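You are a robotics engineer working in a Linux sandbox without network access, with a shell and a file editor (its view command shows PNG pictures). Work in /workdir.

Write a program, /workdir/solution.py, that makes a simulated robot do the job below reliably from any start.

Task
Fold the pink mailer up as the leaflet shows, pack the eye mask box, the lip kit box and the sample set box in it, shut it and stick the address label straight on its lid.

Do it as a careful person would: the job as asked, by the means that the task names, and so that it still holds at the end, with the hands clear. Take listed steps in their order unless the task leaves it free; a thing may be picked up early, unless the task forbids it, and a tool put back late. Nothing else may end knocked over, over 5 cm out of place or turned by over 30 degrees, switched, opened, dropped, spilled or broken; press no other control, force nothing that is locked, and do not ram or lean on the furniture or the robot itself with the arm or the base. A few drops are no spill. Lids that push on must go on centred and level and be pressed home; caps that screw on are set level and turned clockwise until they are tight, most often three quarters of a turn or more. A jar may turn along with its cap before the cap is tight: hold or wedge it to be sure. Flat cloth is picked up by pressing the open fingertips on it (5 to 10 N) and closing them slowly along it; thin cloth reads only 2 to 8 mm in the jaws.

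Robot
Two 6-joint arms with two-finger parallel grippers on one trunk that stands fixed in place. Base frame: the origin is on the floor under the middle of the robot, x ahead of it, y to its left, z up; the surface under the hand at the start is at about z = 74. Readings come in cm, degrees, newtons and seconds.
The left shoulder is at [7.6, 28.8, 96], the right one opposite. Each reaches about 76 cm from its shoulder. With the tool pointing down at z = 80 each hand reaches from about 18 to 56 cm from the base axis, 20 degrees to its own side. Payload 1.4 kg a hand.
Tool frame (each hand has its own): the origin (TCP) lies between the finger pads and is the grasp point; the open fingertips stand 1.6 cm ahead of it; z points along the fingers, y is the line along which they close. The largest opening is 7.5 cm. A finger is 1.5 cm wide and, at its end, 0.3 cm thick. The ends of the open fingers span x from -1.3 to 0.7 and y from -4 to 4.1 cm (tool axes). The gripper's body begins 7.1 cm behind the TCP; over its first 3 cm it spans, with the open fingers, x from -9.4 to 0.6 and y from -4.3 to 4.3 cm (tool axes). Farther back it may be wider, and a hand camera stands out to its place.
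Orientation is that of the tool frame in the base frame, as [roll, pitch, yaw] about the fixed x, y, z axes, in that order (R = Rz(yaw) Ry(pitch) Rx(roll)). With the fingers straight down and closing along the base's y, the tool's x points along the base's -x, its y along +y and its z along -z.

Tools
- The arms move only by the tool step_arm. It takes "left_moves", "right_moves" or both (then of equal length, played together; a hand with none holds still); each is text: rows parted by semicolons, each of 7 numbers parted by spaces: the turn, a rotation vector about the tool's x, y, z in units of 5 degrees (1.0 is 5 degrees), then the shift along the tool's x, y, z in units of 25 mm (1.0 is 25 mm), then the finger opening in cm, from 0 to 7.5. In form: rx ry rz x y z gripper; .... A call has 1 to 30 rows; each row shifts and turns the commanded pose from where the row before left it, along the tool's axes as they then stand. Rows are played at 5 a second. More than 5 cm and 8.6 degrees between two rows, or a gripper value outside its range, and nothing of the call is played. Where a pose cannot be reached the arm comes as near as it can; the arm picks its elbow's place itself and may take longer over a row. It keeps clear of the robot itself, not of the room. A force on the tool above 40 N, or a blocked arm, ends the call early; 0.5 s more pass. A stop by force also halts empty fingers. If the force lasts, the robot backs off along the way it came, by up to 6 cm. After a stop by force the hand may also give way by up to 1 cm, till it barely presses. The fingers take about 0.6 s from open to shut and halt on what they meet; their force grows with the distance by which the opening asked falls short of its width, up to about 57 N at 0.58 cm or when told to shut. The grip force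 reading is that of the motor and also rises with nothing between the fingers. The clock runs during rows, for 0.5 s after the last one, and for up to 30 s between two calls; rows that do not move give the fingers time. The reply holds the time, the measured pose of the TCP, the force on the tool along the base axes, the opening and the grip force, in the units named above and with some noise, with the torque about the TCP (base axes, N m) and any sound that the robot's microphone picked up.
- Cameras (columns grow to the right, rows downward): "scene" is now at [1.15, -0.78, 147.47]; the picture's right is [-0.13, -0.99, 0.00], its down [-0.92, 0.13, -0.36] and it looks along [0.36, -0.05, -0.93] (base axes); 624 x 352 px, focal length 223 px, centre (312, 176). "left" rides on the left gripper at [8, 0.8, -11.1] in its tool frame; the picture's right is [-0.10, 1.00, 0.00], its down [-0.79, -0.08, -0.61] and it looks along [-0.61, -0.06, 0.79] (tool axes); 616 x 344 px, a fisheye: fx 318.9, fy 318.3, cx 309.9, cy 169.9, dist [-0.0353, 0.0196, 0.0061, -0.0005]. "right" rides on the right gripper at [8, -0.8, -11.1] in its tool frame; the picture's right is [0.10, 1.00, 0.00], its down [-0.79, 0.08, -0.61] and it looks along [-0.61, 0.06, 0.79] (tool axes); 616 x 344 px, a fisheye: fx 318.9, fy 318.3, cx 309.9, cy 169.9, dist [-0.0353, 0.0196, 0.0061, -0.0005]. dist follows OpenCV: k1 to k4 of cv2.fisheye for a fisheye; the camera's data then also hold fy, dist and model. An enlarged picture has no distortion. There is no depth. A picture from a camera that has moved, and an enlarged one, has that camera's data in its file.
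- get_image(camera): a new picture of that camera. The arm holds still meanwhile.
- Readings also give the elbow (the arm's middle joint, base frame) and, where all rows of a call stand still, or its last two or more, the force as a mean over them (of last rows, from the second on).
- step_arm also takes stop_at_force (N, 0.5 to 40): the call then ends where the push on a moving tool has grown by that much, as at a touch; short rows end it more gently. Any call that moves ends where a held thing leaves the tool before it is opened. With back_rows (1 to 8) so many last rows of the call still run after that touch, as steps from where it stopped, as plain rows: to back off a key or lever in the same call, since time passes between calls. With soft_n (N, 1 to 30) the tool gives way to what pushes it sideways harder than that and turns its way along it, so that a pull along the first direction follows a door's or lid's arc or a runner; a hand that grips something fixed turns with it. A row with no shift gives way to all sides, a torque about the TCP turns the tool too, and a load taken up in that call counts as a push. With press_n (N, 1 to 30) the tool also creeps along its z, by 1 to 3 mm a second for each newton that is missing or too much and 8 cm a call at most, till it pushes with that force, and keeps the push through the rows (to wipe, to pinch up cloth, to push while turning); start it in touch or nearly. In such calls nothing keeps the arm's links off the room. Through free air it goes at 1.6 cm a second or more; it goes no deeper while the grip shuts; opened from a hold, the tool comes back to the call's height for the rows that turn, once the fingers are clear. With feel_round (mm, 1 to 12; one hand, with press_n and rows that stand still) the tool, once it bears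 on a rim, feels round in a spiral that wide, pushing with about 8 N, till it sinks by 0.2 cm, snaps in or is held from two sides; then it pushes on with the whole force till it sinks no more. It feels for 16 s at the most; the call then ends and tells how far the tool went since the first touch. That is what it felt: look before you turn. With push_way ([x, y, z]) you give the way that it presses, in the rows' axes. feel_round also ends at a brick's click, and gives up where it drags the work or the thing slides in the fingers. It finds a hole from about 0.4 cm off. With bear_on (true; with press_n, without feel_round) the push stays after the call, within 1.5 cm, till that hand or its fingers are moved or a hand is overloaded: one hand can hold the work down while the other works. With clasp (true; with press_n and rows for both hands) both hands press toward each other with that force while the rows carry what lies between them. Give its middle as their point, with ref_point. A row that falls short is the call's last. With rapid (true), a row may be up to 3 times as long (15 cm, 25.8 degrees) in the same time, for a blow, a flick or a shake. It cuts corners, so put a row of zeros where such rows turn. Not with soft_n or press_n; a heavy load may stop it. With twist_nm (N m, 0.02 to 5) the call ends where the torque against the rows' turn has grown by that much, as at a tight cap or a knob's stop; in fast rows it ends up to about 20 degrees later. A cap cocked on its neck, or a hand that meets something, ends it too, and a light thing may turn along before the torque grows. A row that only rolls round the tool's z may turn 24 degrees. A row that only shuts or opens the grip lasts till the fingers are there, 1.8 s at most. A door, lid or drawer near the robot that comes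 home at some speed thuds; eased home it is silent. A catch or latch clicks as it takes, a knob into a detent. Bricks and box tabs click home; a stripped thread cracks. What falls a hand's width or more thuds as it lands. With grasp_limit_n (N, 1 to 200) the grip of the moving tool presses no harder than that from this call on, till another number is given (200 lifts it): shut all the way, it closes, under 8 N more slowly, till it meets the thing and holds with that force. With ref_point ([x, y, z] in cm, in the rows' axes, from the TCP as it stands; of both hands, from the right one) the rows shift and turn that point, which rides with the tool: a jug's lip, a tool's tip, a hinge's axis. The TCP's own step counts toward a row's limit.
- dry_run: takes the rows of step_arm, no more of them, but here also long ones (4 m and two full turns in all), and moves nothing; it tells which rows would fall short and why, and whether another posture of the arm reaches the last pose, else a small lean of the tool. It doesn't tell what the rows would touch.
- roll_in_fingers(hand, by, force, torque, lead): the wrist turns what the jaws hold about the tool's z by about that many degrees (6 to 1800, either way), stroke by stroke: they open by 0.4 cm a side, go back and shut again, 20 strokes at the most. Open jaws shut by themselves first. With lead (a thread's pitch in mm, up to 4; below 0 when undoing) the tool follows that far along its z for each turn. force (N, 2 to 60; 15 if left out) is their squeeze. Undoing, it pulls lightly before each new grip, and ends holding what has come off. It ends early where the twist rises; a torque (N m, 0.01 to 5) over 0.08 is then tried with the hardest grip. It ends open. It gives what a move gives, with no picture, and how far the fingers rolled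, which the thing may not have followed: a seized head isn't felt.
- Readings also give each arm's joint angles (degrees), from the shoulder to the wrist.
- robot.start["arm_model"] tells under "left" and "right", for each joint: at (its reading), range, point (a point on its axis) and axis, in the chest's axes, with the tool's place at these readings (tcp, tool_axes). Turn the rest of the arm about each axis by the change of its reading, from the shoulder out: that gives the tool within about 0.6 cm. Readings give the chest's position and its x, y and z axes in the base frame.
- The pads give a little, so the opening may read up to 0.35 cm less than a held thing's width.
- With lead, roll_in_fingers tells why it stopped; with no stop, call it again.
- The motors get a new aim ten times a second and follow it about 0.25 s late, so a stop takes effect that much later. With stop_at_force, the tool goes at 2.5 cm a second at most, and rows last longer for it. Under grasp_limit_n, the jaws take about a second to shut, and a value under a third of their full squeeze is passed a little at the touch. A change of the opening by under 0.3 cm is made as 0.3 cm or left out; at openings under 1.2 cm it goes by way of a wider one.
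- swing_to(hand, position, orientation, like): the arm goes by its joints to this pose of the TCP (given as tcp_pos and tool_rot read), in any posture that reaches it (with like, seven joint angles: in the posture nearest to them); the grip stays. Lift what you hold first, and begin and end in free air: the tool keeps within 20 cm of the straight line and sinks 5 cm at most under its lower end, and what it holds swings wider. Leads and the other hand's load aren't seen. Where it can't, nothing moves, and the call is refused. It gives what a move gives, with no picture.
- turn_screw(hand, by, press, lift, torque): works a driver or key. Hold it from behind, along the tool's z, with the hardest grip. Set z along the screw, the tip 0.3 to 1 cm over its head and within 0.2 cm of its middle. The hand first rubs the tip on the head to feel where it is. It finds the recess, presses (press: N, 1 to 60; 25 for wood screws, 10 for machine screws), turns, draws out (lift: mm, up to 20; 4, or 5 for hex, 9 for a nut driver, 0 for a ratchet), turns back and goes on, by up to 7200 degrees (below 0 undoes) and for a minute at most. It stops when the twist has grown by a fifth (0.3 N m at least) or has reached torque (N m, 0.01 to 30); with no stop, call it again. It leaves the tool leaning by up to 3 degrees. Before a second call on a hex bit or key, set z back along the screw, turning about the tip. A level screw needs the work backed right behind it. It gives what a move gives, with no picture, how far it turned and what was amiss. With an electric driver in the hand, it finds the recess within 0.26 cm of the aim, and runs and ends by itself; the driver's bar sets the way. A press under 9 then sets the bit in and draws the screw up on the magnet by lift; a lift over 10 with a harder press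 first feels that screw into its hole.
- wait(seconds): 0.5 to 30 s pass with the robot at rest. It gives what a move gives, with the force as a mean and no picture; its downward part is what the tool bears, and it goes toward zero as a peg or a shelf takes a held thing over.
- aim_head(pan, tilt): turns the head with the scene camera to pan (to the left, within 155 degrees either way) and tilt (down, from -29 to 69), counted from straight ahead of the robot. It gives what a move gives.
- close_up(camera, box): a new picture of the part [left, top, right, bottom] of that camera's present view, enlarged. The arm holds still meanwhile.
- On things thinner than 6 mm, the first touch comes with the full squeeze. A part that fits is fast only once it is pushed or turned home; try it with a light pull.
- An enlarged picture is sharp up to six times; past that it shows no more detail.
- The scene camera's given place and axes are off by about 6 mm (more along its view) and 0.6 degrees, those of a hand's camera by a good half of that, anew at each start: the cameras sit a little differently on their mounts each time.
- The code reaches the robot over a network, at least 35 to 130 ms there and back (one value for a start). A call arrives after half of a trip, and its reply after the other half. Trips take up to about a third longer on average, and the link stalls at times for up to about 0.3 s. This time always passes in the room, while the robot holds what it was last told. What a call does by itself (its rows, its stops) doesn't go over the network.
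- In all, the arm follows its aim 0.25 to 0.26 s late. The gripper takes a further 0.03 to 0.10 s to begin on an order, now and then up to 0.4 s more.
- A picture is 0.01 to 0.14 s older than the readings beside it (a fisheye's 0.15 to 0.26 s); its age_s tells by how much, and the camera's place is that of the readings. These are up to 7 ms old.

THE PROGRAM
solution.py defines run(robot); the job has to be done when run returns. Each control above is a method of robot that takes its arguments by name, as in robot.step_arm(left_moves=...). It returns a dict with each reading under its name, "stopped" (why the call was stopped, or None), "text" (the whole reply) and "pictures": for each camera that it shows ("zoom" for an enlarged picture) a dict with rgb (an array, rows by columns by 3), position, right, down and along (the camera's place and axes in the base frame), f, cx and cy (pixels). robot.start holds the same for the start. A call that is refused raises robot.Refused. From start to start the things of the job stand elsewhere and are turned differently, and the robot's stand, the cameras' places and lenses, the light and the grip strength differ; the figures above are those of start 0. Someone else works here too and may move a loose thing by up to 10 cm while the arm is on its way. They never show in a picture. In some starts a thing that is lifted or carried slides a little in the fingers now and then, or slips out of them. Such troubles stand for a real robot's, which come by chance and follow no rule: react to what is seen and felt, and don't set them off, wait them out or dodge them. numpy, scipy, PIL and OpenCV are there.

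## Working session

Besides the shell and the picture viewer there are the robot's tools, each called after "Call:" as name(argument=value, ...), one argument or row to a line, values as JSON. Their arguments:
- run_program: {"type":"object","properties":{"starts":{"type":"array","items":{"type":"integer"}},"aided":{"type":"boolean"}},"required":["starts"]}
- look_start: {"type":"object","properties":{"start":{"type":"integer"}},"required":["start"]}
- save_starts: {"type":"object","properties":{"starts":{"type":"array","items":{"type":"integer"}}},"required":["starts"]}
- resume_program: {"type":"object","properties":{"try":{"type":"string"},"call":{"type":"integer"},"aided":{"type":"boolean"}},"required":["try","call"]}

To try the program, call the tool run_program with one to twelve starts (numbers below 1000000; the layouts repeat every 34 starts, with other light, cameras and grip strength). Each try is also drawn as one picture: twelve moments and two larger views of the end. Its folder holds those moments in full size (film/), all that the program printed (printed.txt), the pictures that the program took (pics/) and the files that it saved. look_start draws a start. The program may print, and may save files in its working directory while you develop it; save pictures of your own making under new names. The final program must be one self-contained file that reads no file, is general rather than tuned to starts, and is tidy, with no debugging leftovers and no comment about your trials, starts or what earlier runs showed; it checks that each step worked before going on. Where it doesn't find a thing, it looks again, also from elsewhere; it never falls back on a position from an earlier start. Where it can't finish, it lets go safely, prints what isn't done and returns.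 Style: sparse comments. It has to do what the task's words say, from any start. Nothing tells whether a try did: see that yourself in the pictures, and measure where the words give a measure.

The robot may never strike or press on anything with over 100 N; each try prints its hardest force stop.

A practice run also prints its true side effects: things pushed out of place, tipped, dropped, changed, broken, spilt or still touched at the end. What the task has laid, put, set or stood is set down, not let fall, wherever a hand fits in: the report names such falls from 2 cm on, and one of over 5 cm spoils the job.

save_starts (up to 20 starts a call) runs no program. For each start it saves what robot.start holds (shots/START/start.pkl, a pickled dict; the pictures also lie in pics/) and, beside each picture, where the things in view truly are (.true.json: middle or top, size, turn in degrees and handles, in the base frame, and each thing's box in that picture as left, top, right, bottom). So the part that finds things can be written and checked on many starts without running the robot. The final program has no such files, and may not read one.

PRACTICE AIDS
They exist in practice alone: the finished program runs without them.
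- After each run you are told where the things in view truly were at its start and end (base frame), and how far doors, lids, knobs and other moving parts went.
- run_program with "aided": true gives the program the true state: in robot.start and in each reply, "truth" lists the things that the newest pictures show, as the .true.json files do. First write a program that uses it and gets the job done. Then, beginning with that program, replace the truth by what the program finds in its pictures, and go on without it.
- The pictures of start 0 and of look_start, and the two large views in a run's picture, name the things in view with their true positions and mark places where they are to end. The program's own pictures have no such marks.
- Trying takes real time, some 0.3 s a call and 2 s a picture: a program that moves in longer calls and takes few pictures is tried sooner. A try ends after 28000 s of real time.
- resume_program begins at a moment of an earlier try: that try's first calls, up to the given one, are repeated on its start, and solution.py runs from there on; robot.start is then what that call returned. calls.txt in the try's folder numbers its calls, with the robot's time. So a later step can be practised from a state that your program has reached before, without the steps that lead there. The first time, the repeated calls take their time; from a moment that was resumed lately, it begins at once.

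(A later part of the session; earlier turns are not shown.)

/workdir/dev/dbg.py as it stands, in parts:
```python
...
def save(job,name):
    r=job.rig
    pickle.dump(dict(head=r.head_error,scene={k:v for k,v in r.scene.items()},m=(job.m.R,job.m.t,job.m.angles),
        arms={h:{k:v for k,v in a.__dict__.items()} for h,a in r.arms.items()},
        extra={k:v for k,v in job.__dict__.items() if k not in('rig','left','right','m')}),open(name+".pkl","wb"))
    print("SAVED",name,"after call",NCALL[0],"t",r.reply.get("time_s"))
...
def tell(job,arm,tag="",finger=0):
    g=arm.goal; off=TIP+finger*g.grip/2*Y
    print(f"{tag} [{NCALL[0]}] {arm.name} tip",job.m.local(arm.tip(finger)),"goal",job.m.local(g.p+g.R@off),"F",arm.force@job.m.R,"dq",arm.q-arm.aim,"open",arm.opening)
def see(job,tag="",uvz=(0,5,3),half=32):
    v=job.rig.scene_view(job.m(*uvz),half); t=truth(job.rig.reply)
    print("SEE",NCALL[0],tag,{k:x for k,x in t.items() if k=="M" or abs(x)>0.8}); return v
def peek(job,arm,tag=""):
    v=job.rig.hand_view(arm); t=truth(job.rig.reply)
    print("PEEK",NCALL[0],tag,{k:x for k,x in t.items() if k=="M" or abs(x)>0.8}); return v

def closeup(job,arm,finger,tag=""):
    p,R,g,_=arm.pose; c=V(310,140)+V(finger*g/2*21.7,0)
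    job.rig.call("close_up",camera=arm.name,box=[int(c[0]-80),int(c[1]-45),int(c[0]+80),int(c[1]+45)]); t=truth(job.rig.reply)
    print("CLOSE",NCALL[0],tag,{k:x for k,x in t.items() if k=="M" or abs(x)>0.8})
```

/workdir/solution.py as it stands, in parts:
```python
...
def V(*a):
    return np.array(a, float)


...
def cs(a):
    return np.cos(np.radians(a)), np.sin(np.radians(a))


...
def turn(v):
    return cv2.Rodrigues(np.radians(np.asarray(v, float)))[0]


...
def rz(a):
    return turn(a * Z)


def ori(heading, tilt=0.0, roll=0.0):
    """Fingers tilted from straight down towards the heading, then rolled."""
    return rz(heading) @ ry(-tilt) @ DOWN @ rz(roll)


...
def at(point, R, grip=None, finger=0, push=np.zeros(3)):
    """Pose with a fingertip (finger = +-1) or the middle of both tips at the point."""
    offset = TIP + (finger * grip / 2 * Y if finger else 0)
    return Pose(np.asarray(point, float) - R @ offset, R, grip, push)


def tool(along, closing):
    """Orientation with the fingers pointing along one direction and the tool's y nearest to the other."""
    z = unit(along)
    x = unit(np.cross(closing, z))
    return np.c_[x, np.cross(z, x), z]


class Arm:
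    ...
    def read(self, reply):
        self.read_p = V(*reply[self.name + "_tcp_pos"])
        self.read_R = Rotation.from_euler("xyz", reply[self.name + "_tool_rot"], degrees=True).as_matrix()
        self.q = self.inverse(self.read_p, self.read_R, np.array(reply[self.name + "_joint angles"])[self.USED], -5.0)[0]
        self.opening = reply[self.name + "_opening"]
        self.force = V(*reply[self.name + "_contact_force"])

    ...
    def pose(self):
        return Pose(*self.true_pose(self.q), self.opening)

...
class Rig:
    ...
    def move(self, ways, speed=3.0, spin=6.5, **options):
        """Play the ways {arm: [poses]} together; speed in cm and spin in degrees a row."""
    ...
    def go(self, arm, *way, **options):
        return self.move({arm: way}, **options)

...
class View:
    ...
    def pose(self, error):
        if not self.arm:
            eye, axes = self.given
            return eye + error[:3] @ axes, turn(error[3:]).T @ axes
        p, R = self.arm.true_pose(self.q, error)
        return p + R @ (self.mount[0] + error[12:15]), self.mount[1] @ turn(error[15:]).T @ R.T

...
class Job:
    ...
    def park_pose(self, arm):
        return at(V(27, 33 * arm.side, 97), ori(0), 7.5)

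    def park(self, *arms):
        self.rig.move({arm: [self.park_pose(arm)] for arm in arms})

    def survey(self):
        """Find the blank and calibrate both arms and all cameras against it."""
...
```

```bash
cd /workdir; cat src/c_view.py src/d_model.py src/e_fit.py
```

```text
class View:
    """A picture with its camera's corrected pose."""

    def __init__(self, pic, rig, arm=None):
        self.pic, self.rig, self.arm = pic, rig, arm
        self.rgb = cv2.GaussianBlur(pic["rgb"].astype(np.float32), (0, 0), 0.8) + 6
        self.light = np.log(self.rgb[..., 1])
        self.red = np.log(self.rgb[..., 0]) - self.light
        self.blue = np.log(self.rgb[..., 2]) - self.light
        self.size = V(*self.rgb.shape[1::-1])
        self.given = V(*pic["position"]), np.array([pic["right"], pic["down"], pic["along"]], float)
        if arm:
            self.q, self.opening = arm.q, arm.opening
            self.mount = (self.given[0] - arm.read_p) @ arm.read_R, self.given[1] @ arm.read_R
        self.place()

    def pose(self, error):
        if not self.arm:
            eye, axes = self.given
            return eye + error[:3] @ axes, turn(error[3:]).T @ axes
        p, R = self.arm.true_pose(self.q, error)
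        return p + R @ (self.mount[0] + error[12:15]), self.mount[1] @ turn(error[15:]).T @ R.T

    def place(self, error=None, slip=np.zeros(6)):
        """Set the camera's pose from the calibration and a small slip of this one picture."""
        if error is None:
            error = self.arm.error if self.arm else self.rig.head_error
        eye, axes = self.pose(error)
        self.eye, self.axes = eye + slip[:3], axes @ turn(slip[3:]).T

    def pose_jacobian(self, error):
        eye, axes = self.pose(error)
        moved = [self.pose(error + 0.1 * e) for e in np.eye(len(error))]
        return np.array([np.r_[p - eye, rotvec(a.T @ axes)] for p, a in moved]).T / 0.1

    def px(self, points):
        d, pic = (np.asarray(points, float) - self.eye) @ self.axes.T, self.pic
        if pic.get("model") == "fisheye":
            r = np.hypot(d[..., 0], d[..., 1]) + 1e-9
            t = np.arctan2(r, d[..., 2])
            scale = t * np.polyval(np.r_[pic["dist"][::-1], 1], t * t) / r
        else:
            scale = 1 / np.maximum(d[..., 2], 1e-3)
        return d[..., :2] * scale[..., None] * (pic["f"], pic.get("fy", pic["f"])) + (pic["cx"] - 0.5, pic["cy"] - 0.5)

    def rays(self, px):
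        pic = self.pic
        d = (np.asarray(px, float) + 0.5 - (pic["cx"], pic["cy"])) / (pic["f"], pic.get("fy", pic["f"]))
        depth = np.ones(d.shape[:-1])
        if pic.get("model") == "fisheye":
            r = t = np.linalg.norm(d, axis=-1) + 1e-9
            for _ in range(6):
                t = r / np.polyval(np.r_[pic["dist"][::-1], 1], t * t)
            depth = r / np.tan(t)
        return np.concatenate([d, depth[..., None]], -1) @ self.axes

    def on_level(self, px, z):
        rays = self.rays(px)
        return self.eye + rays * ((z - self.eye[2]) / np.minimum(rays[..., 2:], -1e-6))

    def sees(self, points, border=3):
        px = self.px(points)
        ahead = (points - self.eye) @ self.axes[2] > 2
        return ahead & (px > border).all(-1) & (px < self.size - 1 - border).all(-1)

    def sample(self, image, px):
        px = px.astype(np.float32)
        return cv2.remap(image, px[..., 0], px[..., 1], cv2.INTER_LINEAR, borderMode=cv2.BORDER_REPLICATE)

    def gradient(self, points, normal):
        """How the picture's coordinate along each normal grows as the point moves."""
        return np.stack([((self.px(points + 0.01 * e) - self.px(points - 0.01 * e)) * normal).sum(-1) / 0.02
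                         for e in np.eye(3)], -1)


# The blank in flat coordinates: u along the floor, v towards the lid, z up from the table.
CARD = 0.3
WALL = 6.3


def _panels():
    ear = [(8.98, 6.25), (14.1, 6.25), (14.42, 6.6), (14.42, 10.4), (12.0, 11.72), (8.98, 11.98)]
    wing = [(8.18, 12.4), (9.3, 12.7), (10.4, 13.35), (11.5, 14.35), (12.5, 15.7), (13.5, 17.3),
            (13.5, 21.25), (8.18, 23.0)]
    tuck = [(7.72, 23.64), (7.72, 27.3), (7.55, 28.1), (7.1, 28.75), (6.5, 29.17), (5.7, 29.32)]

    def flip(outline, a, b=1):
        return [(a * u, b * v) for u, v in outline]

    def both(outline):
        return outline + flip(outline, -1)[::-1]

    # name: parent, point on the crease, its axis, outline
    out = {"floor": (None, (0, 0), (1, 0), both([(9.33, -5.9), (9.33, 5.9)])),
           "front": ("floor", (0, -5.9), (-1, 0),
                     both([(9.0, -5.9), (9.0, -12.12), (1.05, -12.12), (0.85, -11.5), (0.35, -11.1)])),
           "back": ("floor", (0, 5.9), (1, 0), both([(9.0, 5.9), (9.0, 12.19)])),
           "lid": ("back", (0, 12.19), (1, 0), both([(8.18, 12.19), (8.18, 23.64)])),
           "tuck": ("lid", (0, 23.64), (1, 0), both(tuck))}
    for side, k in (("R", 1), ("L", -1)):
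        for name, parent, u, outline in (
                ("outer", "floor", 9.33, [(9.33, -6.0), (15.63, -6.0), (15.63, 6.0), (9.33, 6.0)]),
                ("top", "outer" + side, 15.63, [(15.63, -5.6), (16.31, -5.6), (16.31, 5.6), (15.63, 5.6)]),
                ("inner", "top" + side, 16.31, [(16.31, -5.6), (22.42, -5.3), (22.42, 5.3), (16.31, 5.6)]),
                ("earF", "front", 8.98, flip(ear, 1, -1)), ("earB", "back", 8.98, ear), ("wing", "lid", 8.18, wing)):
            out[name + side] = (parent, (u * k, 0), (0, -k), flip(outline, k))
    return out


PANELS = _panels()
NAMES = list(PANELS)


def _carries():
    """carries[i, j]: the crease of panel i moves panel j."""
    out = np.eye(len(NAMES), dtype=bool)
    for j, name in enumerate(NAMES[1:], 1):
        out[:, j] |= out[:, NAMES.index(PANELS[name][0])]
    return out


def _layout():
    ids = np.full((1000, 1000), -1, np.int8)
    for i, name in enumerate(NAMES):
        mask = np.zeros(ids.shape, np.uint8)
        cv2.fillPoly(mask, [np.round((np.array(PANELS[name][3]) + (25, 15)) * 320).astype(np.int32)], 1, shift=4)
        ids[mask > 0] = i
    return ids


CARRIES = _carries()
LAYOUT = _layout()


def panel_at(uv):
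    cell = np.clip(np.round((uv + (25, 15)) * 20), 0, 999).astype(int)
    return LAYOUT[cell[..., 1], cell[..., 0]]


def _edge_samples(step=0.6):
    """Rows of: panel, u, v, outward direction, the panel across the crease or -1."""
    rows = []
    for i, name in enumerate(NAMES):
        outline = np.array(PANELS[name][3])
        for a, b in zip(outline, np.roll(outline, -1, 0)):
            count = max(1, int(np.linalg.norm(b - a) / step))
            normal = unit([(b - a)[1], (a - b)[0]])
            for t in (np.arange(count) + 0.5) / count:
                p = a + (b - a) * t
                out = normal if panel_at(p - 0.15 * normal) == i else -normal
                other = int(panel_at(p + 0.12 * out))
                joined = other >= 0 and (PANELS[NAMES[other]][0] == name or PANELS[name][0] == NAMES[other])
                rows.append((i, *p, *out, other if joined else -1))
    return np.array(rows)


EDGES = _edge_samples()


class Mailer:
    """Pose of the mailer's floor and the angles of its creases."""

    def __init__(self, R, t, angles=None):
        self.R, self.t = R, np.array(t, float)
        self.angles = {**dict.fromkeys(NAMES[1:], 0.0), **(angles or {})}
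        frames = {"floor": (self.R, self.t)}
        self.pivots, self.axes = np.zeros((2, len(NAMES), 3))
        for i, name in enumerate(NAMES[1:], 1):
            parent, point, axis, _ = PANELS[name]
            pivot, Q = V(*point, CARD / 2), turn(V(*axis, 0) * self.angles[name])
            R, t = frames[parent]
            frames[name] = R @ Q, t + R @ (pivot - Q @ pivot)
            self.pivots[i], self.axes[i] = R @ pivot + t, R @ V(*axis, 0)
        self.Rs, self.ts = (np.array(part) for part in zip(*frames.values()))

    @classmethod
    def lying(cls, x, y, yaw, angles=None):
        return cls(rz(yaw), V(x, y, TABLE), angles)

    def __call__(self, u, v, z=0.0):
        return self.t + self.R @ V(u, v, z)

    def __getitem__(self, crease):
        return self.angles[crease]

    def local(self, points):
        return (np.asarray(points) - self.t) @ self.R

    @property
    def yaw(self):
        return bearing(self.R[:, 0])

    def bent(self, **angles):
        return Mailer(self.R, self.t, {**self.angles, **angles})

    def on(self, panel, u, v, z=CARD / 2):
        i = NAMES.index(panel)
        return self.Rs[i] @ V(u, v, z) + self.ts[i]

    def first_hit(self, eye, points, skip=None):
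        """Along the rays from the eye through the points: the nearest panel and its range (1 at the point)."""
        start = np.einsum("kji,kj->ki", self.Rs, eye - self.ts)
        way = (points - eye) @ self.Rs
        reach = (CARD / 2 - start[:, None, 2]) / np.where(np.abs(way[..., 2]) < 1e-6, 1e-6, way[..., 2])
        hit = panel_at(start[:, None, :2] + reach[..., None] * way[..., :2]) == np.arange(len(NAMES))[:, None]
        if skip is not None:
            hit[skip, np.arange(len(points))] = False
        reach = np.where(hit & (reach > 0), reach, np.inf)
        best = reach.min(0)
        return np.where(np.isfinite(best), reach.argmin(0), -1), best


Matches = namedtuple("Matches", "panel points normal offset scale tried")


def edge_matches(view, m, reach):
    """The model's visible edges and how far from them (px) the picture shows them, within reach (cm)."""
    k = EDGES[:, 0].astype(int)
    Rs, ts = m.Rs[k], m.ts[k]
    facing = np.sign(((view.eye - ts) * Rs[:, :, 2]).sum(1))
    points = np.einsum("nij,nj->ni", Rs, np.c_[EDGES[:, 1:3], CARD / 2 * (1 + facing)]) + ts
    outward = np.einsum("nij,nj->ni", Rs[:, :, :2], EDGES[:, 3:5])
    sight = points - view.eye
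    dist = np.linalg.norm(sight, axis=1)
    across = np.cross(sight, np.cross(outward, Rs[:, :, 2]))
    across *= (np.sign((across * outward).sum(1)) / (np.linalg.norm(across, axis=1) + 1e-9))[:, None]
    ok = view.sees(points) & (np.abs((Rs[:, :, 2] * sight).sum(1)) > 0.12 * dist)
    ok &= m.first_hit(view.eye, points - 0.15 * outward, k)[1] > 1 - 0.25 / dist
    ok &= np.maximum(*[m.first_hit(view.eye, points + s * across, k)[0] for s in (0.35, 0.7)]) < 0
    if not ok.any():
        return None
    k, points, across, dist = k[ok], points[ok], across[ok], dist[ok]
    px = view.px(points)
    along = view.px(points + 0.1 * np.cross(outward, Rs[:, :, 2])[ok]) - px
    normal = along[:, ::-1] * (1, -1) / (np.linalg.norm(along, axis=1)[:, None] + 1e-9)
    normal *= np.sign((normal * (view.px(points + 0.1 * across) - px)).sum(1))[:, None]
    scale = view.pic["f"] / dist
    span = np.clip(reach * scale, 2.5, 45)[:, None]
    steps = np.arange(-int(span.max()) - 6, int(span.max()) + 7)
    line = px[:, None] + steps[None, :, None] * normal[:, None]
    red, light = view.sample(view.red, line), view.sample(view.light, line)
    inside = (line > 0).all(2) & (line < view.size - 1).all(2)
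    s = steps[4:-4]
    slope = red[:, 3:-5] - red[:, 5:-3]
    good = (red[:, :-8] - red[:, 8:] > 0.14) & (np.abs(light[:, :-8] - light[:, 8:]) < 0.45)
    good &= (np.abs(s) <= span) & inside[:, :-8] & inside[:, 8:]
    score = np.where(good, slope * np.exp(-0.5 * (s / span) ** 2), 0)
    row, j = np.arange(len(k)), np.clip(score.argmax(1), 1, len(s) - 2)
    a, b, c = slope[row, j - 1], slope[row, j], slope[row, j + 1]
    found = (score[row, j] > 0.03) & (b >= a) & (b >= c)
    offset = s[j] + np.clip(0.5 * (a - c) / np.minimum(a - 2 * b + c, -1e-6), -0.5, 0.5)
    return Matches(k[found], points[found], normal[found], offset[found], scale[found], len(k))


def fingertip(view, k):
    """Where a hand's camera shows the end of an open finger against the pink card, or None."""
    p, R = view.arm.true_pose(view.q)
    x, y = np.round(view.px(p + R @ V(0.6, k * 3.9, 1.62))).astype(int) - 28
    patch = cv2.resize(view.rgb[y:y + 56, x:x + 56, 0], None, fx=4, fy=4, interpolation=cv2.INTER_CUBIC)
    finger, ground = np.percentile(patch[-24:], 15), np.median(patch[:40])
    if np.percentile(view.red[y:y + 20, x + 8:x + 48], 5) < 0.15:
        return None
    count, labels, stats, _ = cv2.connectedComponentsWithStats((patch < (finger + ground) / 2).astype(np.uint8))
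    if count < 2 or ground < 1.7 * finger:
        return None
    rows, columns = np.nonzero(labels == 1 + stats[1:, cv2.CC_STAT_AREA].argmax())
    top = rows.min()
    end = columns[rows < top + 12]
    around = patch[max(0, top - 40):max(1, top - 12), max(0, end.min() - 24):end.max() + 24]
    if top < 30 or rows.max() < len(patch) - 1 or np.ptp(end) > 48 or around.min() < 0.8 * ground:
        return None
    return V(x, y) + (V(end.mean(), top) - 1.5) / 4


def calibrate_camera(arm, views):
    """Fit the hand camera's mount to the fingertips: the arm's errors and their information matrix."""
    info = np.diag(arm.SPREAD ** -2.0)
    seen = {k: [px for px in (fingertip(view, k) for view in views) if px is not None] for k in (-1, 1)}
    seen = {k: np.median(px, 0) for k, px in seen.items() if px}
    if not seen:
        return arm.error, info

    def misses(error):
        views[0].place(error)
        p, R = arm.true_pose(views[0].q, error)
        return np.concatenate([views[0].px(p + R @ V(0.6, k * 3.9, 1.62)) - px for k, px in seen.items()])

    miss = misses(arm.error)
    J = np.stack([misses(arm.error + 0.1 * e) - miss for e in np.eye(len(info))], 1) / 0.1
    info = info + J.T @ J
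    return arm.error - np.linalg.solve(info, J.T @ miss), info


Fit = namedtuple("Fit", "mailer share count spread")


def fit_mailer(views, start, shift=1.5, spin=4.0, free=None, priors=None, reaches=(2.5, 1.8, 1.2, 0.8, 0.5, 0.35)):
    """Fit the mailer's pose and its free creases {name: spread} to the views.

    With priors {arm or None: (mean, information)}, the calibration of those cameras is fitted too.
    """
    free, priors = free or {}, priors or {}
    creases = [NAMES.index(name) for name in free]
    slips = [V(.1, .1, .1, .2, .2, .2) if view.arm else V(.03, .03, .03, .02, .02, .02) for view in views]
    spread = np.r_[shift, shift, 0.03, 0.1, 0.1, spin, list(free.values()), np.concatenate(slips)]
    own, first, blocks = 6 + len(free), len(spread), {}
    for key, (mean, _) in priors.items():
        blocks[key], first = slice(first, first + len(mean)), first + len(mean)
    info, x = np.zeros((first, first)), np.zeros(first)
    info[:len(spread), :len(spread)] = np.diag(spread ** -2.0)
    for key, block in blocks.items():
        info[block, block] = priors[key][1]
    camera = [view.pose_jacobian(priors[view.arm][0]) if view.arm in priors else None for view in views]

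    def state():
        for i, view in enumerate(views):
            error = priors[view.arm][0] + x[blocks[view.arm]] if view.arm in priors else None
            view.place(error, x[own + 6 * i:own + 6 * i + 6])
        angles = {name: start[name] + change for name, change in zip(free, x[6:])}
        return Mailer(turn(x[3:6]) @ start.R, start.t + x[:3], {**start.angles, **angles})

    for reach in reaches:
        m, rows, offsets, scales, tried = state(), [], [], [], 0
        for i, view in enumerate(views):
            e = edge_matches(view, m, reach)
            if not e or not len(e.panel):
                continue
            g = view.gradient(e.points, e.normal)
            J = np.zeros((len(g), len(x)))
            J[:, :6] = np.c_[g, np.radians(np.cross(e.points - m.t, g))]
            for j, c in enumerate(creases):
                J[:, 6 + j] = np.radians(np.cross(e.points - m.pivots[c], g) @ m.axes[c]) * CARRIES[c, e.panel]
            J[:, own + 6 * i:own + 6 * i + 6] = moved = -np.c_[g, np.radians(np.cross(e.points - view.eye, g))]
            if camera[i] is not None:
                J[:, blocks[view.arm]] = moved @ camera[i]
            rows.append(J)
            offsets.append(e.offset)
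            scales.append(e.scale)
            tried += e.tried
        if not rows:
            return Fit(start, 0.0, 0, dict(free))
        J, offset, scale = np.vstack(rows), np.concatenate(offsets), np.concatenate(scales)
        step = np.zeros(len(x))
        for _ in range(6):
            weight = 1 / (1 + ((offset - J @ step) / np.maximum(0.35 * reach * scale, 1.2)) ** 2) ** 2
            weight /= 1.5 ** 2 + (0.12 * scale) ** 2
            H = J.T @ (J * weight[:, None]) + info
            step = np.linalg.solve(H, J.T @ (weight * offset) - info @ x)
        x += step
    m = state()
    for key, block in blocks.items():
        if key:
            key.error = priors[key][0] + x[block]
        else:
            views[0].rig.head_error = priors[key][0] + x[block]
    close = int((np.abs(offset - J @ step) < np.maximum(1.5, 0.15 * scale)).sum())
    return Fit(m, close / tried, close, dict(zip(free, np.sqrt(np.diag(np.linalg.inv(H)))[6:])))


class Plan:
    """The view warped onto a level plane, as seen from straight above."""

    def __init__(self, view, z, x_range, y_range, step):
        xs, ys = np.arange(*x_range, step), np.arange(*y_range, step)
        self.origin, self.step = V(xs[0], ys[0]), step
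        self.points = np.stack([*np.meshgrid(xs, ys), np.full((len(ys), len(xs)), z)], -1)
        self.seen = view.sees(self.points, 1)
        px = view.px(self.points)
        self.red, self.blue, self.light = (view.sample(image, px) for image in (view.red, view.blue, view.light))

    def xy(self, cell):
        return self.origin + self.step * np.asarray(cell, float)


def table_colour(view):
    plan = Plan(view, TABLE, (25, 60), (-45, 30), 1.0)
    grey = plan.seen & (np.abs(plan.red) < 0.2) & (np.abs(plan.blue) < 0.25) & (plan.light > 4.2)
    return [np.median(image[grey]) for image in (plan.red, plan.blue, plan.light)]


def find_blank(view):
    """Coarse pose of the flat blank and the share of it that shows pink."""
    plan = Plan(view, TABLE + CARD, (-10, 100), (-65, 70), 0.5)
    red, blue, light = table_colour(view)
    pink = plan.seen & (plan.red - red > 0.2) & (plan.red - red < 0.9) & (plan.blue - blue > -0.08)
    bare = plan.seen & ~pink & (plan.light > light - 0.5)
    evidence = pink.astype(np.float32) - bare
    grid = np.stack(np.meshgrid(*[np.arange(-31, 31.1, 0.5)] * 2), -1)
    best = (-np.inf,)
    for yaw in range(-180, 180, 3):
        shape = (panel_at(grid @ rz(yaw)[:2, :2]) >= 0).astype(np.float32)
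        _, score, _, cell = cv2.minMaxLoc(cv2.matchTemplate(evidence, shape, cv2.TM_CCORR))
        best = max(best, (score / shape.sum(), *(plan.xy(cell) + 31), yaw))
    return Mailer.lying(*best[1:]), best[0]
```

```bash
cd /workdir; cat src/f_job.py dev/dbg.py dev/e.py dev/env.py dev/mk.sh; ls runs start0 start0/pics
```

```text
class Job:
    def __init__(self, robot):
        self.rig = Rig(robot)
        self.left, self.right = self.rig.left, self.rig.right
        self.m = None

    def park_pose(self, arm):
        return at(V(27, 33 * arm.side, 97), ori(0), 7.5)

    def park(self, *arms):
        self.rig.move({arm: [self.park_pose(arm)] for arm in arms})

    def survey(self):
        """Find the blank and calibrate both arms and all cameras against it."""
        rig = self.rig
        self.park(self.left, self.right)
        rig.call("aim_head", pan=0, tilt=62)
        whole = rig.scene_view()
        m, score = find_blank(whole)
        if score < 0.6:
            raise Failed("the flat mailer was not found")
        m = fit_mailer([whole], m).mailer
        views = [whole, rig.scene_view(m(0, 7), 42)]
        priors = {None: (np.zeros(6), np.diag(rig.HEAD_SPREAD ** -2.0))}
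        for arm in (self.right, self.left):
            own = []
            for heading, tilt, roll, height in ((15, 10, 0, 15), (75, 12, 0, 10), (45, 30, 55, 9)):
                R = ori(-arm.side * heading, tilt, -arm.side * roll)
                sight = R @ unit(V(-7.4, 0, 12.7))
                spots = sorted((m(u, v) for u, v in ((0, 0), (0, 6), (0, 12), (0, 18), (10, 0), (-10, 0))),
                               key=lambda p: np.linalg.norm(p[:2] - (45, 0)))
                poses = [at(p + sight * height / sight[2], R, 7.5) for p in spots]
                pose = next((p for p in poses if (p.p - 18 * R[:, 2])[0] > 21 and arm.reaches([p])), None)
                if pose:
                    rig.go(arm, pose, pose)
                    own.append(rig.hand_view(arm))
            self.park(arm)
            priors[arm] = calibrate_camera(arm, own)
            views += own
        fit = fit_mailer(views, m, priors=priors)
        if fit.share < 0.4:
            raise Failed("the cameras do not agree on the mailer's place")
        self.m = fit.mailer

import pickle, json, time
np.set_printoptions(suppress=True,linewidth=200,precision=2)
TRUE={"front wall":"front","back wall":"back","lid":"lid","tuck flap":"tuck"}
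for s_,k_ in (("left","L"),("right","R")):
    for a_,b_ in (("outer wall","outer"),("wall top","top"),("inner wall","inner"),("front ear","earF"),("back ear","earB"),("lid wing","wing")): TRUE[s_+" "+a_]=b_+k_
def things(r):
    t=r.get("truth") or []
    return t.get("things",[]) if isinstance(t,dict) else t
def truth(r):
    out={}
    for t in things(r):
        if "now" in t and t["name"][12:] in TRUE: out[TRUE[t["name"][12:]]]=t["now"]
        if t["name"]=="pink mailer": out["M"]=(t["centre"],t["yaw"],t["tilt"])
    return out
def draw(view,m,color=(0,255,0),im=None):
    if im is None: im=np.ascontiguousarray(view.pic["rgb"][:,:,::-1]).copy()
    for i,n in enumerate(NAMES):
        poly=np.array(PANELS[n][3]); pts=np.concatenate([np.linspace(a,b,8) for a,b in zip(poly,np.roll(poly,-1,0))])
        P=np.c_[pts,np.full(len(pts),0.15)]@m.Rs[i].T+m.ts[i]
        if ((P-view.eye)@view.axes[2]).min()<0.5: continue
        cv2.polylines(im,[np.round(view.px(P)*8).astype(np.int32)],True,color,1,cv2.LINE_AA,3)
    return im
def sheet(ims,cols,name,size=(624,352)):
    ims=[cv2.resize(i,size,interpolation=cv2.INTER_AREA) for i in ims]; ims+=[ims[0]*0]*(-len(ims)%cols)
    cv2.imwrite(name,np.vstack([np.hstack(ims[i:i+cols]) for i in range(0,len(ims),cols)]))
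class Fake:
    def __init__(s,start): s.start=start
def save(job,name):
    r=job.rig
    pickle.dump(dict(head=r.head_error,scene={k:v for k,v in r.scene.items()},m=(job.m.R,job.m.t,job.m.angles),
        arms={h:{k:v for k,v in a.__dict__.items()} for h,a in r.arms.items()},
        extra={k:v for k,v in job.__dict__.items() if k not in('rig','left','right','m')}),open(name+".pkl","wb"))
    print("SAVED",name,"after call",NCALL[0],"t",r.reply.get("time_s"))
def restore(robot,path):
    d=pickle.load(open(path,"rb")); job=Job.__new__(Job); r=job.rig=Rig.__new__(Rig)
    r.robot=robot; r.head_error=d["head"]; r.scene=d["scene"]; r.reply=robot.start; r.arms={}
    for h,s in d["arms"].items():
        a=r.arms[h]=Arm.__new__(Arm); a.push=np.zeros(3); a.__dict__.update(s); setattr(r,h,a); setattr(job,h,a)
    job.m=Mailer(*d["m"]); job.__dict__.update(d["extra"]); return job
NCALL=[0]
_call=Rig.call
STD=("time_s","left_","right_","left joints","right joints","chest","head pan")
def _logged(self,name,**a):
    r=_call(self,name,**a); NCALL[0]+=1
    for l in r["text"].split("\n"):
        if l and not l.startswith(STD) and name!="get_image" and name!="close_up": print("   NOTE",NCALL[0],l[:300])
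    return r
Rig.call=_logged
def tell(job,arm,tag="",finger=0):
    g=arm.goal; off=TIP+finger*g.grip/2*Y
    print(f"{tag} [{NCALL[0]}] {arm.name} tip",job.m.local(arm.tip(finger)),"goal",job.m.local(g.p+g.R@off),"F",arm.force@job.m.R,"dq",arm.q-arm.aim,"open",arm.opening)
def see(job,tag="",uvz=(0,5,3),half=32):
    v=job.rig.scene_view(job.m(*uvz),half); t=truth(job.rig.reply)
    print("SEE",NCALL[0],tag,{k:x for k,x in t.items() if k=="M" or abs(x)>0.8}); return v
def peek(job,arm,tag=""):
    v=job.rig.hand_view(arm); t=truth(job.rig.reply)
    print("PEEK",NCALL[0],tag,{k:x for k,x in t.items() if k=="M" or abs(x)>0.8}); return v

def closeup(job,arm,finger,tag=""):
    p,R,g,_=arm.pose; c=V(310,140)+V(finger*g/2*21.7,0)
    job.rig.call("close_up",camera=arm.name,box=[int(c[0]-80),int(c[1]-45),int(c[0]+80),int(c[1]+45)]); t=truth(job.rig.reply)
    print("CLOSE",NCALL[0],tag,{k:x for k,x in t.items() if k=="M" or abs(x)>0.8})
def run(robot):
    job=restore(robot,"/workdir/runs/017_start21/cal.pkl"); NCALL[0]=18; rig=job.rig; m=job.m
    L,Rt=job.left,job.right; U,W=m.R[:,0],m.R[:,1]
    RH=ori(-50,15); P=m(-1,3,0.3)
    g=3; R=rz(m.yaw+90)@rx(30)@DOWN; v=8.8
    rig.move({L:[at(P+8*Z,RH,7.5),at(P+1*Z,RH,7.5)],Rt:[at(m(16,v,8),R,g,-1),at(m(16,v,1.5),R,g,-1)]})
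    rig.move({L:[at(P,RH,7.5),at(P,RH,7.5,push=-12*Z)],Rt:[at(m(15.6,v,0.1),R,g,-1),at(m(15.6,v,0.1),R,g,-1,-1.5*Z)]},speed=0.7)
    tell(job,L); tell(job,Rt,"down",-1)
    rig.go(Rt,at(m(14.42,v,0.1),R,g,-1,-1*Z),at(m(14.42,v,0.1),R,g,-1,-1*Z-3*U),speed=0.5); tell(job,Rt,"edge",-1); closeup(job,Rt,-1)
    def arc(a,r=5.44,f=2.5):
        c,s=cs(a); return at(m(8.98+r*c,v,0.15+r*s),R,g,-1,-f*(c*U+s*Z))
    a0=0
    for a1 in (10,25,45,60,75):
        rig.go(Rt,*[arc(a) for a in range(a0+5,a1+1,5)]); a0=a1; tell(job,Rt,a1,-1); closeup(job,Rt,-1)
    rig.go(Rt,arc(70,7.5,0),arc(45,9,0)); closeup(job,Rt,-1,"released"); see(job)
    save(job,"s")
import glob
for f in sorted(glob.glob('/workdir/src/[a-y]_*.py')): exec(open(f).read())
exec(open('/workdir/dev/dbg.py').read())
def fresh(s=21): return Job(Fake(pickle.load(open(f'/workdir/shots/{s}/start.pkl','rb'))))
#!/bin/bash
cd /workdir; cat src/[a-y]_*.py dev/dbg.py "$@" > solution.py
runs:
003_start4
004_start4
005_start4
006_start4
007_start4
008_start4
009_start13
010_start13
011_start13
012_start13
013_start13
014_start4
015_start13
015_start15
016_start21
017_start21
018_start21
019_start21
020_start21

start0:
pics

start0/pics:
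000_left.json
000_left.png
000_right.json
000_right.png
000_scene.json
000_scene.png
```

View /workdir/start0/pics/000_scene.png

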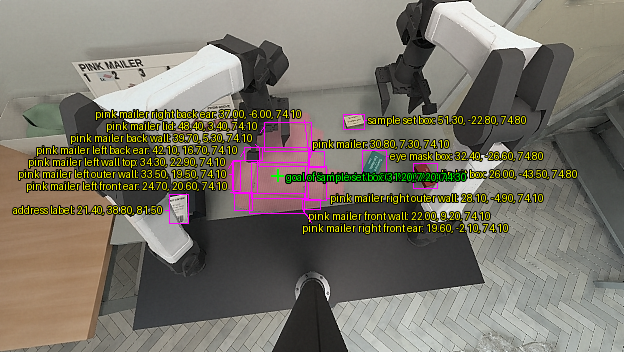

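```bash
cd /workdir; ls; ls runs/014_start4 runs/014_start4/* | head -60; ls shots/4 shots/4/pics; cat shots/4/pics/000_scene.true.json | head -150; ls runs/003_start4/pics
```

```text
dev
m1.png
m2.png
pics
runs
shots
solution.py
src
start0
runs/014_start4/calls.txt
runs/014_start4/film.png
runs/014_start4/printed.txt
runs/014_start4/solution.py

runs/014_start4:
calls.txt
film
film.png
pics
printed.txt
solution.py

runs/014_start4/film:
00_0s.png
01_6s.png
02_13s.png
03_13s.png
04_18s.png
05_24s.png
06_31s.png
07_37s.png
08_44s.png
09_44s.png
10_55s.png
11_55s.png

runs/014_start4/pics:
000_left.json
000_left.png
000_right.json
000_right.png
000_scene.json
000_scene.png
010_zoom.json
010_zoom.png
012_zoom.json
012_zoom.png
015_zoom.json
015_zoom.png
017_zoom.json
017_zoom.png
020_zoom.json
020_zoom.png
022_zoom.json
022_zoom.png
024_zoom.json
024_zoom.png
027_zoom.json
027_zoom.png
029_zoom.json
029_zoom.png
032_zoom.json
032_zoom.png
034_zoom.json
034_zoom.png
037_zoom.json
037_zoom.png
040_zoom.json
040_zoom.png
shots/4:
pics
start.pkl

shots/4/pics:
000_left.json
000_left.png
000_left.true.json
000_right.json
000_right.png
000_right.true.json
000_scene.json
000_scene.png
000_scene.true.json
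{"time_s": 0.0, "things": [{"name": "pink mailer", "centre": [36.6, -5.0, 74.1], "size": [18.6, 11.8, 0.3], "yaw": -91.0, "tilt": 0, "foot_top_z": [74.0, 74.3], "box": [287, 175, 346, 212]}, {"name": "eye mask box", "centre": [46.0, -43.1, 74.8], "size": [9.2, 5.2, 1.6], "yaw": -52.0, "tilt": 0, "foot_top_z": [74.0, 75.6], "box": [403, 159, 423, 170]}, {"name": "pink mailer inside", "top": [37.0, -5.0, 74.3], "size": [14.2, 9.1], "yaw": -91.0}, {"name": "lip kit box", "centre": [29.1, -38.5, 74.8], "size": [8.2, 4.2, 1.7], "yaw": -45.0, "tilt": 0, "foot_top_z": [74.0, 75.7], "box": [408, 188, 433, 215]}, {"name": "sample set box", "centre": [51.3, -26.4, 74.8], "size": [7.0, 4.6, 1.7], "yaw": 76.0, "tilt": 0, "foot_top_z": [74.0, 75.7], "box": [358, 143, 379, 157]}, {"name": "address label", "centre": [39.3, 32.5, 81.5], "size": [7.0, 9.5, 0.0], "yaw": -111.0, "tilt": 0, "foot_top_z": [81.4, 81.6], "box": [177, 173, 211, 205]}, {"name": "pink mailer right inner wall", "centre": [36.3, -24.4, 74.1], "handles": [[36.3, -26.8, 74.1]], "moves": "turns", "axis": [-1.0, 0.02, 0.0], "pivot": [36.4, -21.3, 74.1], "now": 0.0, "shut_open": [90.0, 0.0], "box": [361, 173, 385, 204]}, {"name": "label feeder", "centre": [42.6, 31.2, 77.7], "size": [12.0, 11.8, 7.5], "yaw": -111.0, "tilt": 0, "foot_top_z": [74.0, 81.5], "box": [176, 160, 231, 206]}, {"name": "pink mailer right wall top", "centre": [36.4, -21.0, 74.1], "moves": "turns", "axis": [-1.0, 0.02, 0.0], "pivot": [36.4, -20.7, 74.1], "now": 0.0, "shut_open": [90.0, 0.0], "box": [359, 174, 367, 204]}, {"name": "pink mailer right front ear", "centre": [27.5, -16.5, 74.1], "handles": [[27.9, -18.6, 74.1]], "moves": "turns", "axis": [-1.0, 0.02, 0.0], "pivot": [27.4, -13.9, 74.1], "now": -0.0, "shut_open": [90.0, 0.0], "box": [346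, 206, 365, 225]}, {"name": "pink mailer right outer wall", "centre": [36.4, -17.5, 74.1], "moves": "turns", "axis": [-1.0, 0.02, 0.0], "pivot": [36.5, -14.4, 74.1], "now": -0.0, "shut_open": [90.0, 0.0], "box": [341, 173, 366, 207]}, {"name": "pink mailer right back ear", "centre": [45.4, -16.8, 74.1], "handles": [[44.9, -18.9, 74.1]], "moves": "turns", "axis": [-1.0, 0.02, 0.0], "pivot": [45.6, -14.2, 74.1], "now": 0.0, "shut_open": [90.0, 0.0], "box": [337, 160, 355, 175]}, {"name": "pink mailer front wall", "centre": [27.6, -4.9, 74.1], "moves": "turns", "axis": [0.02, 1.0, 0.0], "pivot": [30.7, -4.9, 74.1], "now": 0.0, "shut_open": [90.0, 0.0], "box": [290, 207, 348, 231]}, {"name": "pink mailer left inner wall", "centre": [37.0, 14.4, 74.1], "handles": [[37.0, 16.7, 74.1]], "moves": "turns", "axis": [1.0, -0.02, 0.0], "pivot": [36.9, 11.3, 74.1], "now": 0.0, "shut_open": [90.0, 0.0], "box": [248, 183, 268, 215]}, {"name": "mailer leaflet", "centre": [63.4, 36.2, 87.3], "size": [42.0, 19.3, 26.5], "yaw": -90.0, "tilt": 0, "foot_top_z": [74.0, 100.5], "box": [93, 68, 256, 167]}, {"name": "pink mailer left wall top", "centre": [36.9, 11.0, 74.1], "moves": "turns", "axis": [1.0, -0.02, 0.0], "pivot": [36.9, 10.6, 74.1], "now": 0.0, "shut_open": [90.0, 0.0], "box": [267, 183, 270, 214]}]}000_left.json
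000_left.png
000_right.json
000_right.png
000_scene.json
000_scene.png
001_zoom.json
001_zoom.png
002_zoom.json
002_zoom.png
003_zoom.json
003_zoom.png
004_zoom.json
004_zoom.png
005_zoom.json
005_zoom.png
006_zoom.json
006_zoom.png
007_zoom.json
007_zoom.png
009_scene.json
009_scene.png
```

```bash
cd /workdir; python dev/mont.py m1.png 2 1.0 runs/003_start4/pics/00[1-7]_zoom.png; cat dev/mont.py
```

```text
import sys,glob,os
from PIL import Image, ImageDraw
# usage: mont.py out cols scale files...
out,cols,sc=sys.argv[1],int(sys.argv[2]),float(sys.argv[3]); fs=sys.argv[4:]
w,h=int(624*sc),int(352*sc)
W=Image.new('RGB',(w*cols,h*((len(fs)+cols-1)//cols)))
for i,f in enumerate(fs):
    im=Image.open(f).convert('RGB'); k=min(w/im.width,h/im.height); im=im.resize((int(im.width*k),int(im.height*k)),Image.LANCZOS)
    ImageDraw.Draw(im).text((3,3),os.path.basename(f)[:-4],fill=(255,255,0))
    W.paste(im,(w*(i%cols),h*(i//cols)))
W.save(out)
```

View /workdir/m1.png

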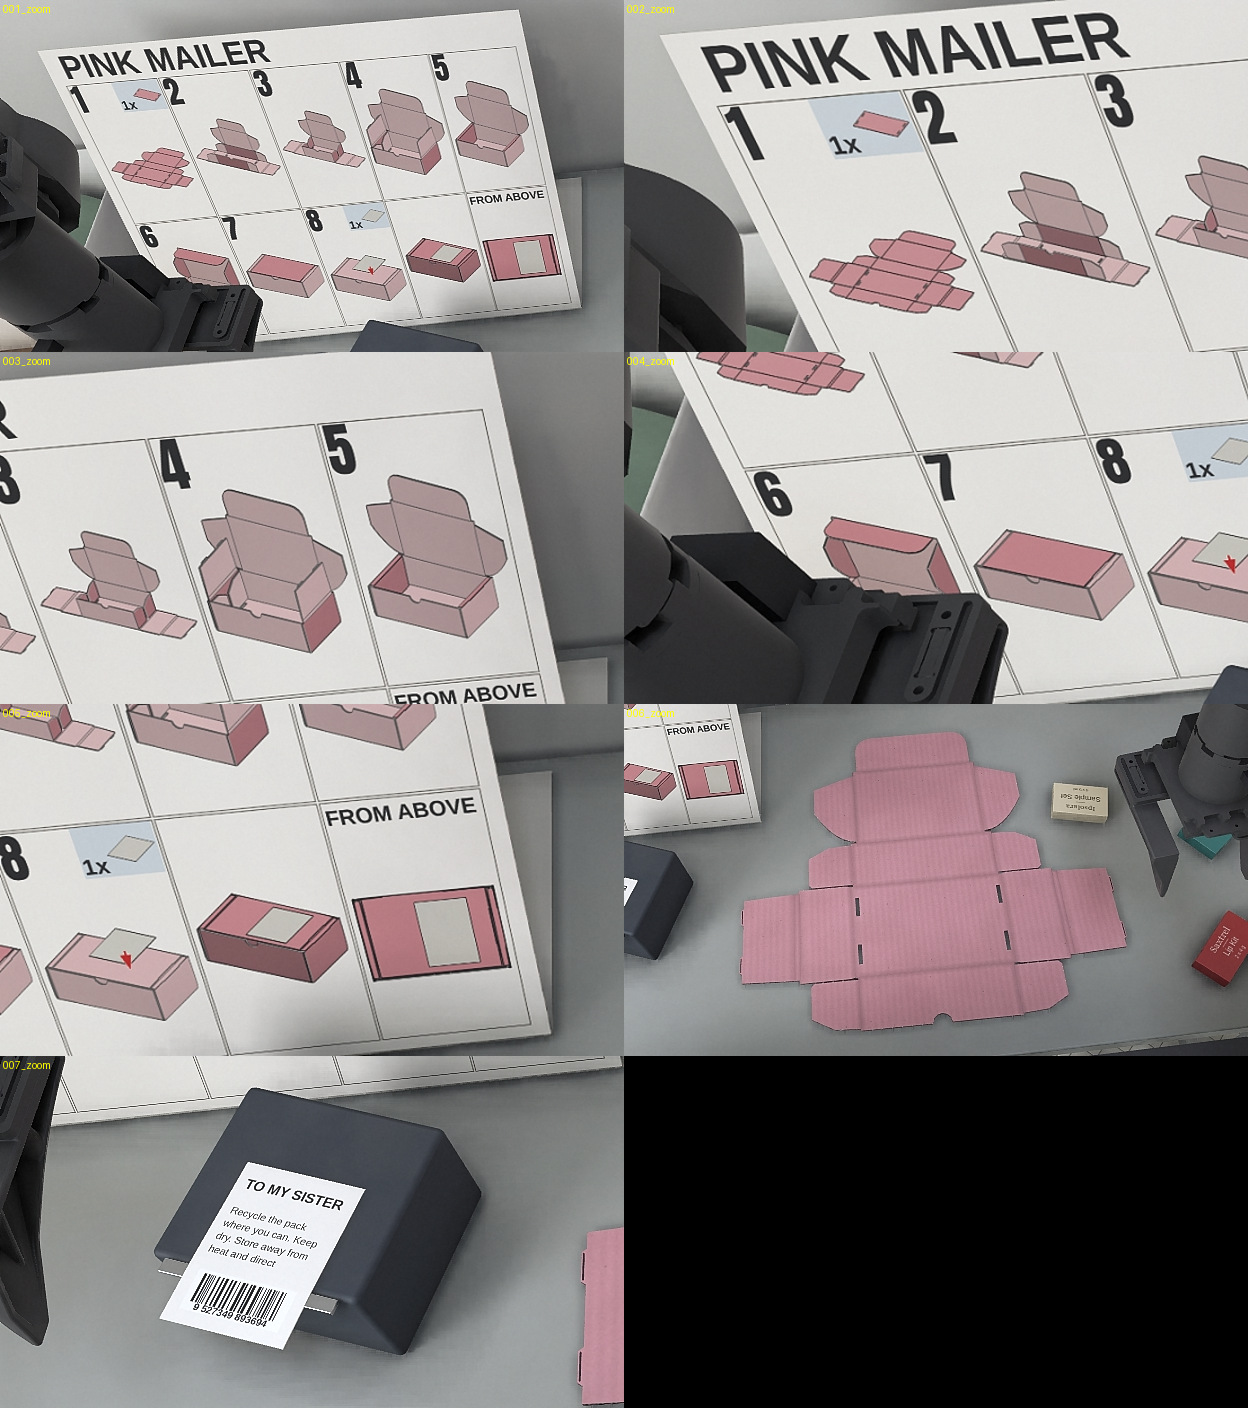

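```bash
cd /workdir; sed -n '/^def run/,$p' runs/014_start4/solution.py; cut -c1-260 runs/014_start4/printed.txt | head -70
```

```text
def run(robot):
    b=Bot(robot)
    C=V(36.6,-5,74); A=rz(-91)
    def M(u,v,z): return C+A@V(u,v,z)
    RL=ori(-45,20)
    b.move(left=[at(M(-8,0,12),RL,0),at(M(-8,0,2),RL,0)], right=[at(M(24,0,12),DOWN,0)])
    b.move(left=[at(M(-8,0,-2),RL,0)],speed=0.7); sh(b,"left")
    g=5; RR=rx(30)@DOWN; off=V(0,-g/2,1.6)
    def go(*pts,speed=0.5):
        b.move(right=[at(M(u,0,z),RR,g,off) for u,z in pts],speed=speed)
        t=tip(b,"right",off); print(np.round(pts[-1],1),(A.T@(t-C)).round(2),b.force("right"),b.last["stopped"] or "")
    def see(tag=""): look(b,M(14,0,3),20,tag)
    go((24,5),(24,1.5),speed=3)
    go((24,0))
    go((21.0,0))
    go((21.0,1.6),speed=0.25)
    go((20.5,3),(19.5,4.5)); see()
    go((18,5)); see()
    go((26,4),speed=2); see("rel")
    g=0; off=TIP
    def arc(a,r=5.0): c,s=cs(a); return (9.33+r*c+0.3*s,0.3+r*s-0.3*c)
    go((26,0.2),(18,0.2),speed=1); see()
    for top in (60,90,120,150):
        go(*[arc(a) for a in range(10,top+1,10)],speed=1.5)
        see(f"at {top}")
        go(*[arc(a) for a in range(top,0,-10)],speed=1.5)
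        see("released")
    robot.wait(seconds=10)
    see("waited")
 left tip [36.8   2.77 74.51] err [ 0.06 -0.23  2.51] F [-4.   4.  14.9] open 0.0 
[24.   1.5] [24.03  0.27  1.92] [0.3 0.5 0.8] 
[24  0] [24.05  0.17  0.39] [-0.6  1.3  2.1] 
[21.  0.] [22.49  0.43  0.39] [ 1.6 -4.4  4.9] 
[21.   1.6] [22.21  0.28  0.92] [ 1.1 -2.4 -0.1] 
[19.5  4.5] [21.5   0.23  3.6 ] [-0.2 -4.9  1. ] 
LOOK  {'M': ([36.7, -5.0, 74.1], -91.0, 0), 'right inner wall': 9.0, 'right wall top': 9.4, 'right outer wall': 5.0}
[18  5] [20.77  0.26  4.1 ] [ 0.  -7.2  2. ] 
LOOK  {'M': ([36.7, -5.0, 74.1], -91.0, 0), 'right inner wall': 17.9, 'right wall top': 16.9}
[26  4] [26.19 -0.14  4.03] [-1.7  1.1  0.7] 
LOOK rel {'M': ([36.7, -5.0, 74.1], -91.0, 0), 'right inner wall': 3.4, 'right wall top': 2.3}
[18.   0.2] [22.02  0.56  0.32] [  0.  -13.8  11.7] 
LOOK  {'M': ([36.7, -5.0, 74.2], -91.0, 0), 'right inner wall': 3.4, 'right wall top': 2.0}
[12.1  4.5] [16.14  0.29  3.  ] [ 0.4 -8.6  2.7] 
LOOK at 60 {'M': ([37.6, 0.1, 74.1], -94.0, 0), 'right inner wall': 15.3, 'right wall top': 13.7, 'left front ear': 0.6}
[14.3  0.9] [17.01  0.3   0.44] [-0.3 -6.9  5.9] 
LOOK released {'M': ([37.6, 0.1, 74.1], -94.0, 0), 'right inner wall': 3.6, 'right wall top': 2.2, 'left front ear': 0.6}
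[9.6 5.3] [13.42  0.22  4.25] [  0.8 -11.2   5.7] 
LOOK at 90 {'M': ([37.9, 1.8, 74.1], -95.0, 0), 'right inner wall': 26.5, 'right wall top': 16.4}
[14.3  0.9] [15.28  0.23  1.01] [ 0.1 -1.6  1.8] 
LOOK released {'M': ([37.9, 1.8, 74.1], -95.0, 0), 'right inner wall': 8.0, 'right wall top': 2.4}
[7.1 4.8] [8.22 0.19 4.87] [ 0.4 -1.9  2. ] 
LOOK at 120 {'M': ([37.9, 1.8, 74.1], -95.0, 0), 'right inner wall': 86.0, 'right wall top': 16.5, 'right outer wall': 3.7}
[14.3  0.9] [14.47  0.23  1.18] [-0.1  0.   0.5] 
LOOK released {'M': ([37.9, 1.8, 74.1], -95.0, 0), 'right inner wall': 42.0, 'right wall top': 5.2}
[5.1 3.1] [ 6.15 -0.51  3.21] [-1.1 -2.9  0.9] 
LOOK at 150 {'M': ([37.9, 1.8, 74.1], -95.0, 0), 'right inner wall': 130.3, 'right wall top': 14.4, 'right outer wall': 1.9}
[14.3  0.9] [14.38  0.3   1.3 ] [-0.3 -0.4  1. ] 
LOOK released {'M': ([37.9, 1.8, 74.1], -95.0, 0), 'right inner wall': 67.2, 'right wall top': 5.2}
LOOK waited {'M': ([37.9, 1.8, 74.1], -95.0, 0), 'right inner wall': 67.2, 'right wall top': 5.2}
```

```bash
cd /workdir
cat > dev/lib.py <<'E'
def scoop_way(E,d,r,R,f,top,g=3.0):
    """E: point of the edge on the table, d inward"""
    H=E+r*d+0.15*Z
    def arc(a,rr=r,force=2.5,grip=g):
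        c,s=cs(a); out=-c*d+s*Z
        return at(H+rr*out,R,grip,f,-force*out)
    return H,arc
def scoop_tool(d,tilt,f,lean=0):
    c,s=cs(tilt); n=d*c+Z*s
    return turn(n*lean)@tool(d*s-Z*c,-f*n)
def carried(pose,Q,centre,shift=np.zeros(3)):
    return pose._replace(p=centre+shift+Q@(pose.p-centre),R=Q@pose.R)
E
cat > dev/e.py <<'E'
def run(robot):
    job=Job(robot); job.survey(); save(job,"cal"); rig=job.rig; m=job.m
    print(m.t,m.yaw)
    L,Rt=job.left,job.right; U,W=m.R[:,0],m.R[:,1]
    RH=ori(-50,15); P=m(-1,0,0.3)
    d=-U; f=-1; tilt=35; R=scoop_tool(d,tilt,f); E=m(14.42,8.8); g=3
    H,arc=scoop_way(E,d,5.44,R,f,55)
    rig.move({L:[at(P+8*Z,RH,7.5),at(P+1*Z,RH,7.5)],Rt:[at(E-1.5*d+8*Z,R,g,f),at(E-1.5*d+1.5*Z,R,g,f)]})
    rig.move({L:[at(P,RH,7.5),at(P,RH,7.5,push=-14*Z)],Rt:[at(E-1.2*d+0.1*Z,R,g,f),at(E-1.2*d+0.1*Z,R,g,f,-1.5*Z)]},speed=0.7)
    tell(job,L); tell(job,Rt,"down",f)
    rig.go(Rt,at(E+0.1*Z,R,g,f,-1*Z),at(E+0.1*Z,R,g,f,-1*Z+3*d),speed=0.5); tell(job,Rt,"edge",f); closeup(job,Rt,f)
    a0=0
    for a1 in (10,25,55):
        rig.go(Rt,*[arc(a) for a in range(a0+5,a1+1,5)]); a0=a1; tell(job,Rt,a1,f); closeup(job,Rt,f)
    rig.go(Rt,arc(55,5.44,0),arc(55,2.2,0),speed=1); tell(job,Rt,"in",f); peek(job,Rt)
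    G=at(H+2.2*(-cs(55)[0]*d+cs(55)[1]*Z),R,0)
    rig.go(Rt,arc(55,2.2,0,2),arc(55,2.2,0,1),G,G,G); tell(job,Rt,"shut"); peek(job,Rt); print(rig.reply.get("right_gripper_force"))
    rig.go(L,at(P+1*Z,RH,7.5),at(P+8*Z,RH,7.5),job.park_pose(L)); save(job,"pinched"); see(job)
    for a1 in (25,50):
        rig.go(Rt,carried(G,turn(U*(a1-12.5)),m(0,5.9,0.15)),carried(G,turn(U*a1),m(0,5.9,0.15))); tell(job,Rt,a1); see(job)
    G=carried(G,turn(U*22),m(0,5.9,0.15)); rig.go(Rt,G); see(job)
    rig.go(Rt,*[carried(G,rz(-44*k),m.t,k*V(1.4,8,0)) for k in np.linspace(0.1,1,10)]); see(job)
    G=Rt.goal; rig.go(Rt,G._replace(grip=3),G._replace(grip=3),G._replace(grip=3,p=G.p-6*G.R[:,2])); job.park(Rt); see(job); save(job,"carried")
E
cat > dev/mk.sh <<'E'
#!/bin/bash
cd /workdir; cat src/[a-y]_*.py dev/dbg.py dev/lib.py "$@" > solution.py; python -c "import ast;ast.parse(open('/workdir/solution.py').read())"
E
dev/mk.sh dev/e.py
```

```text
(no output)
```

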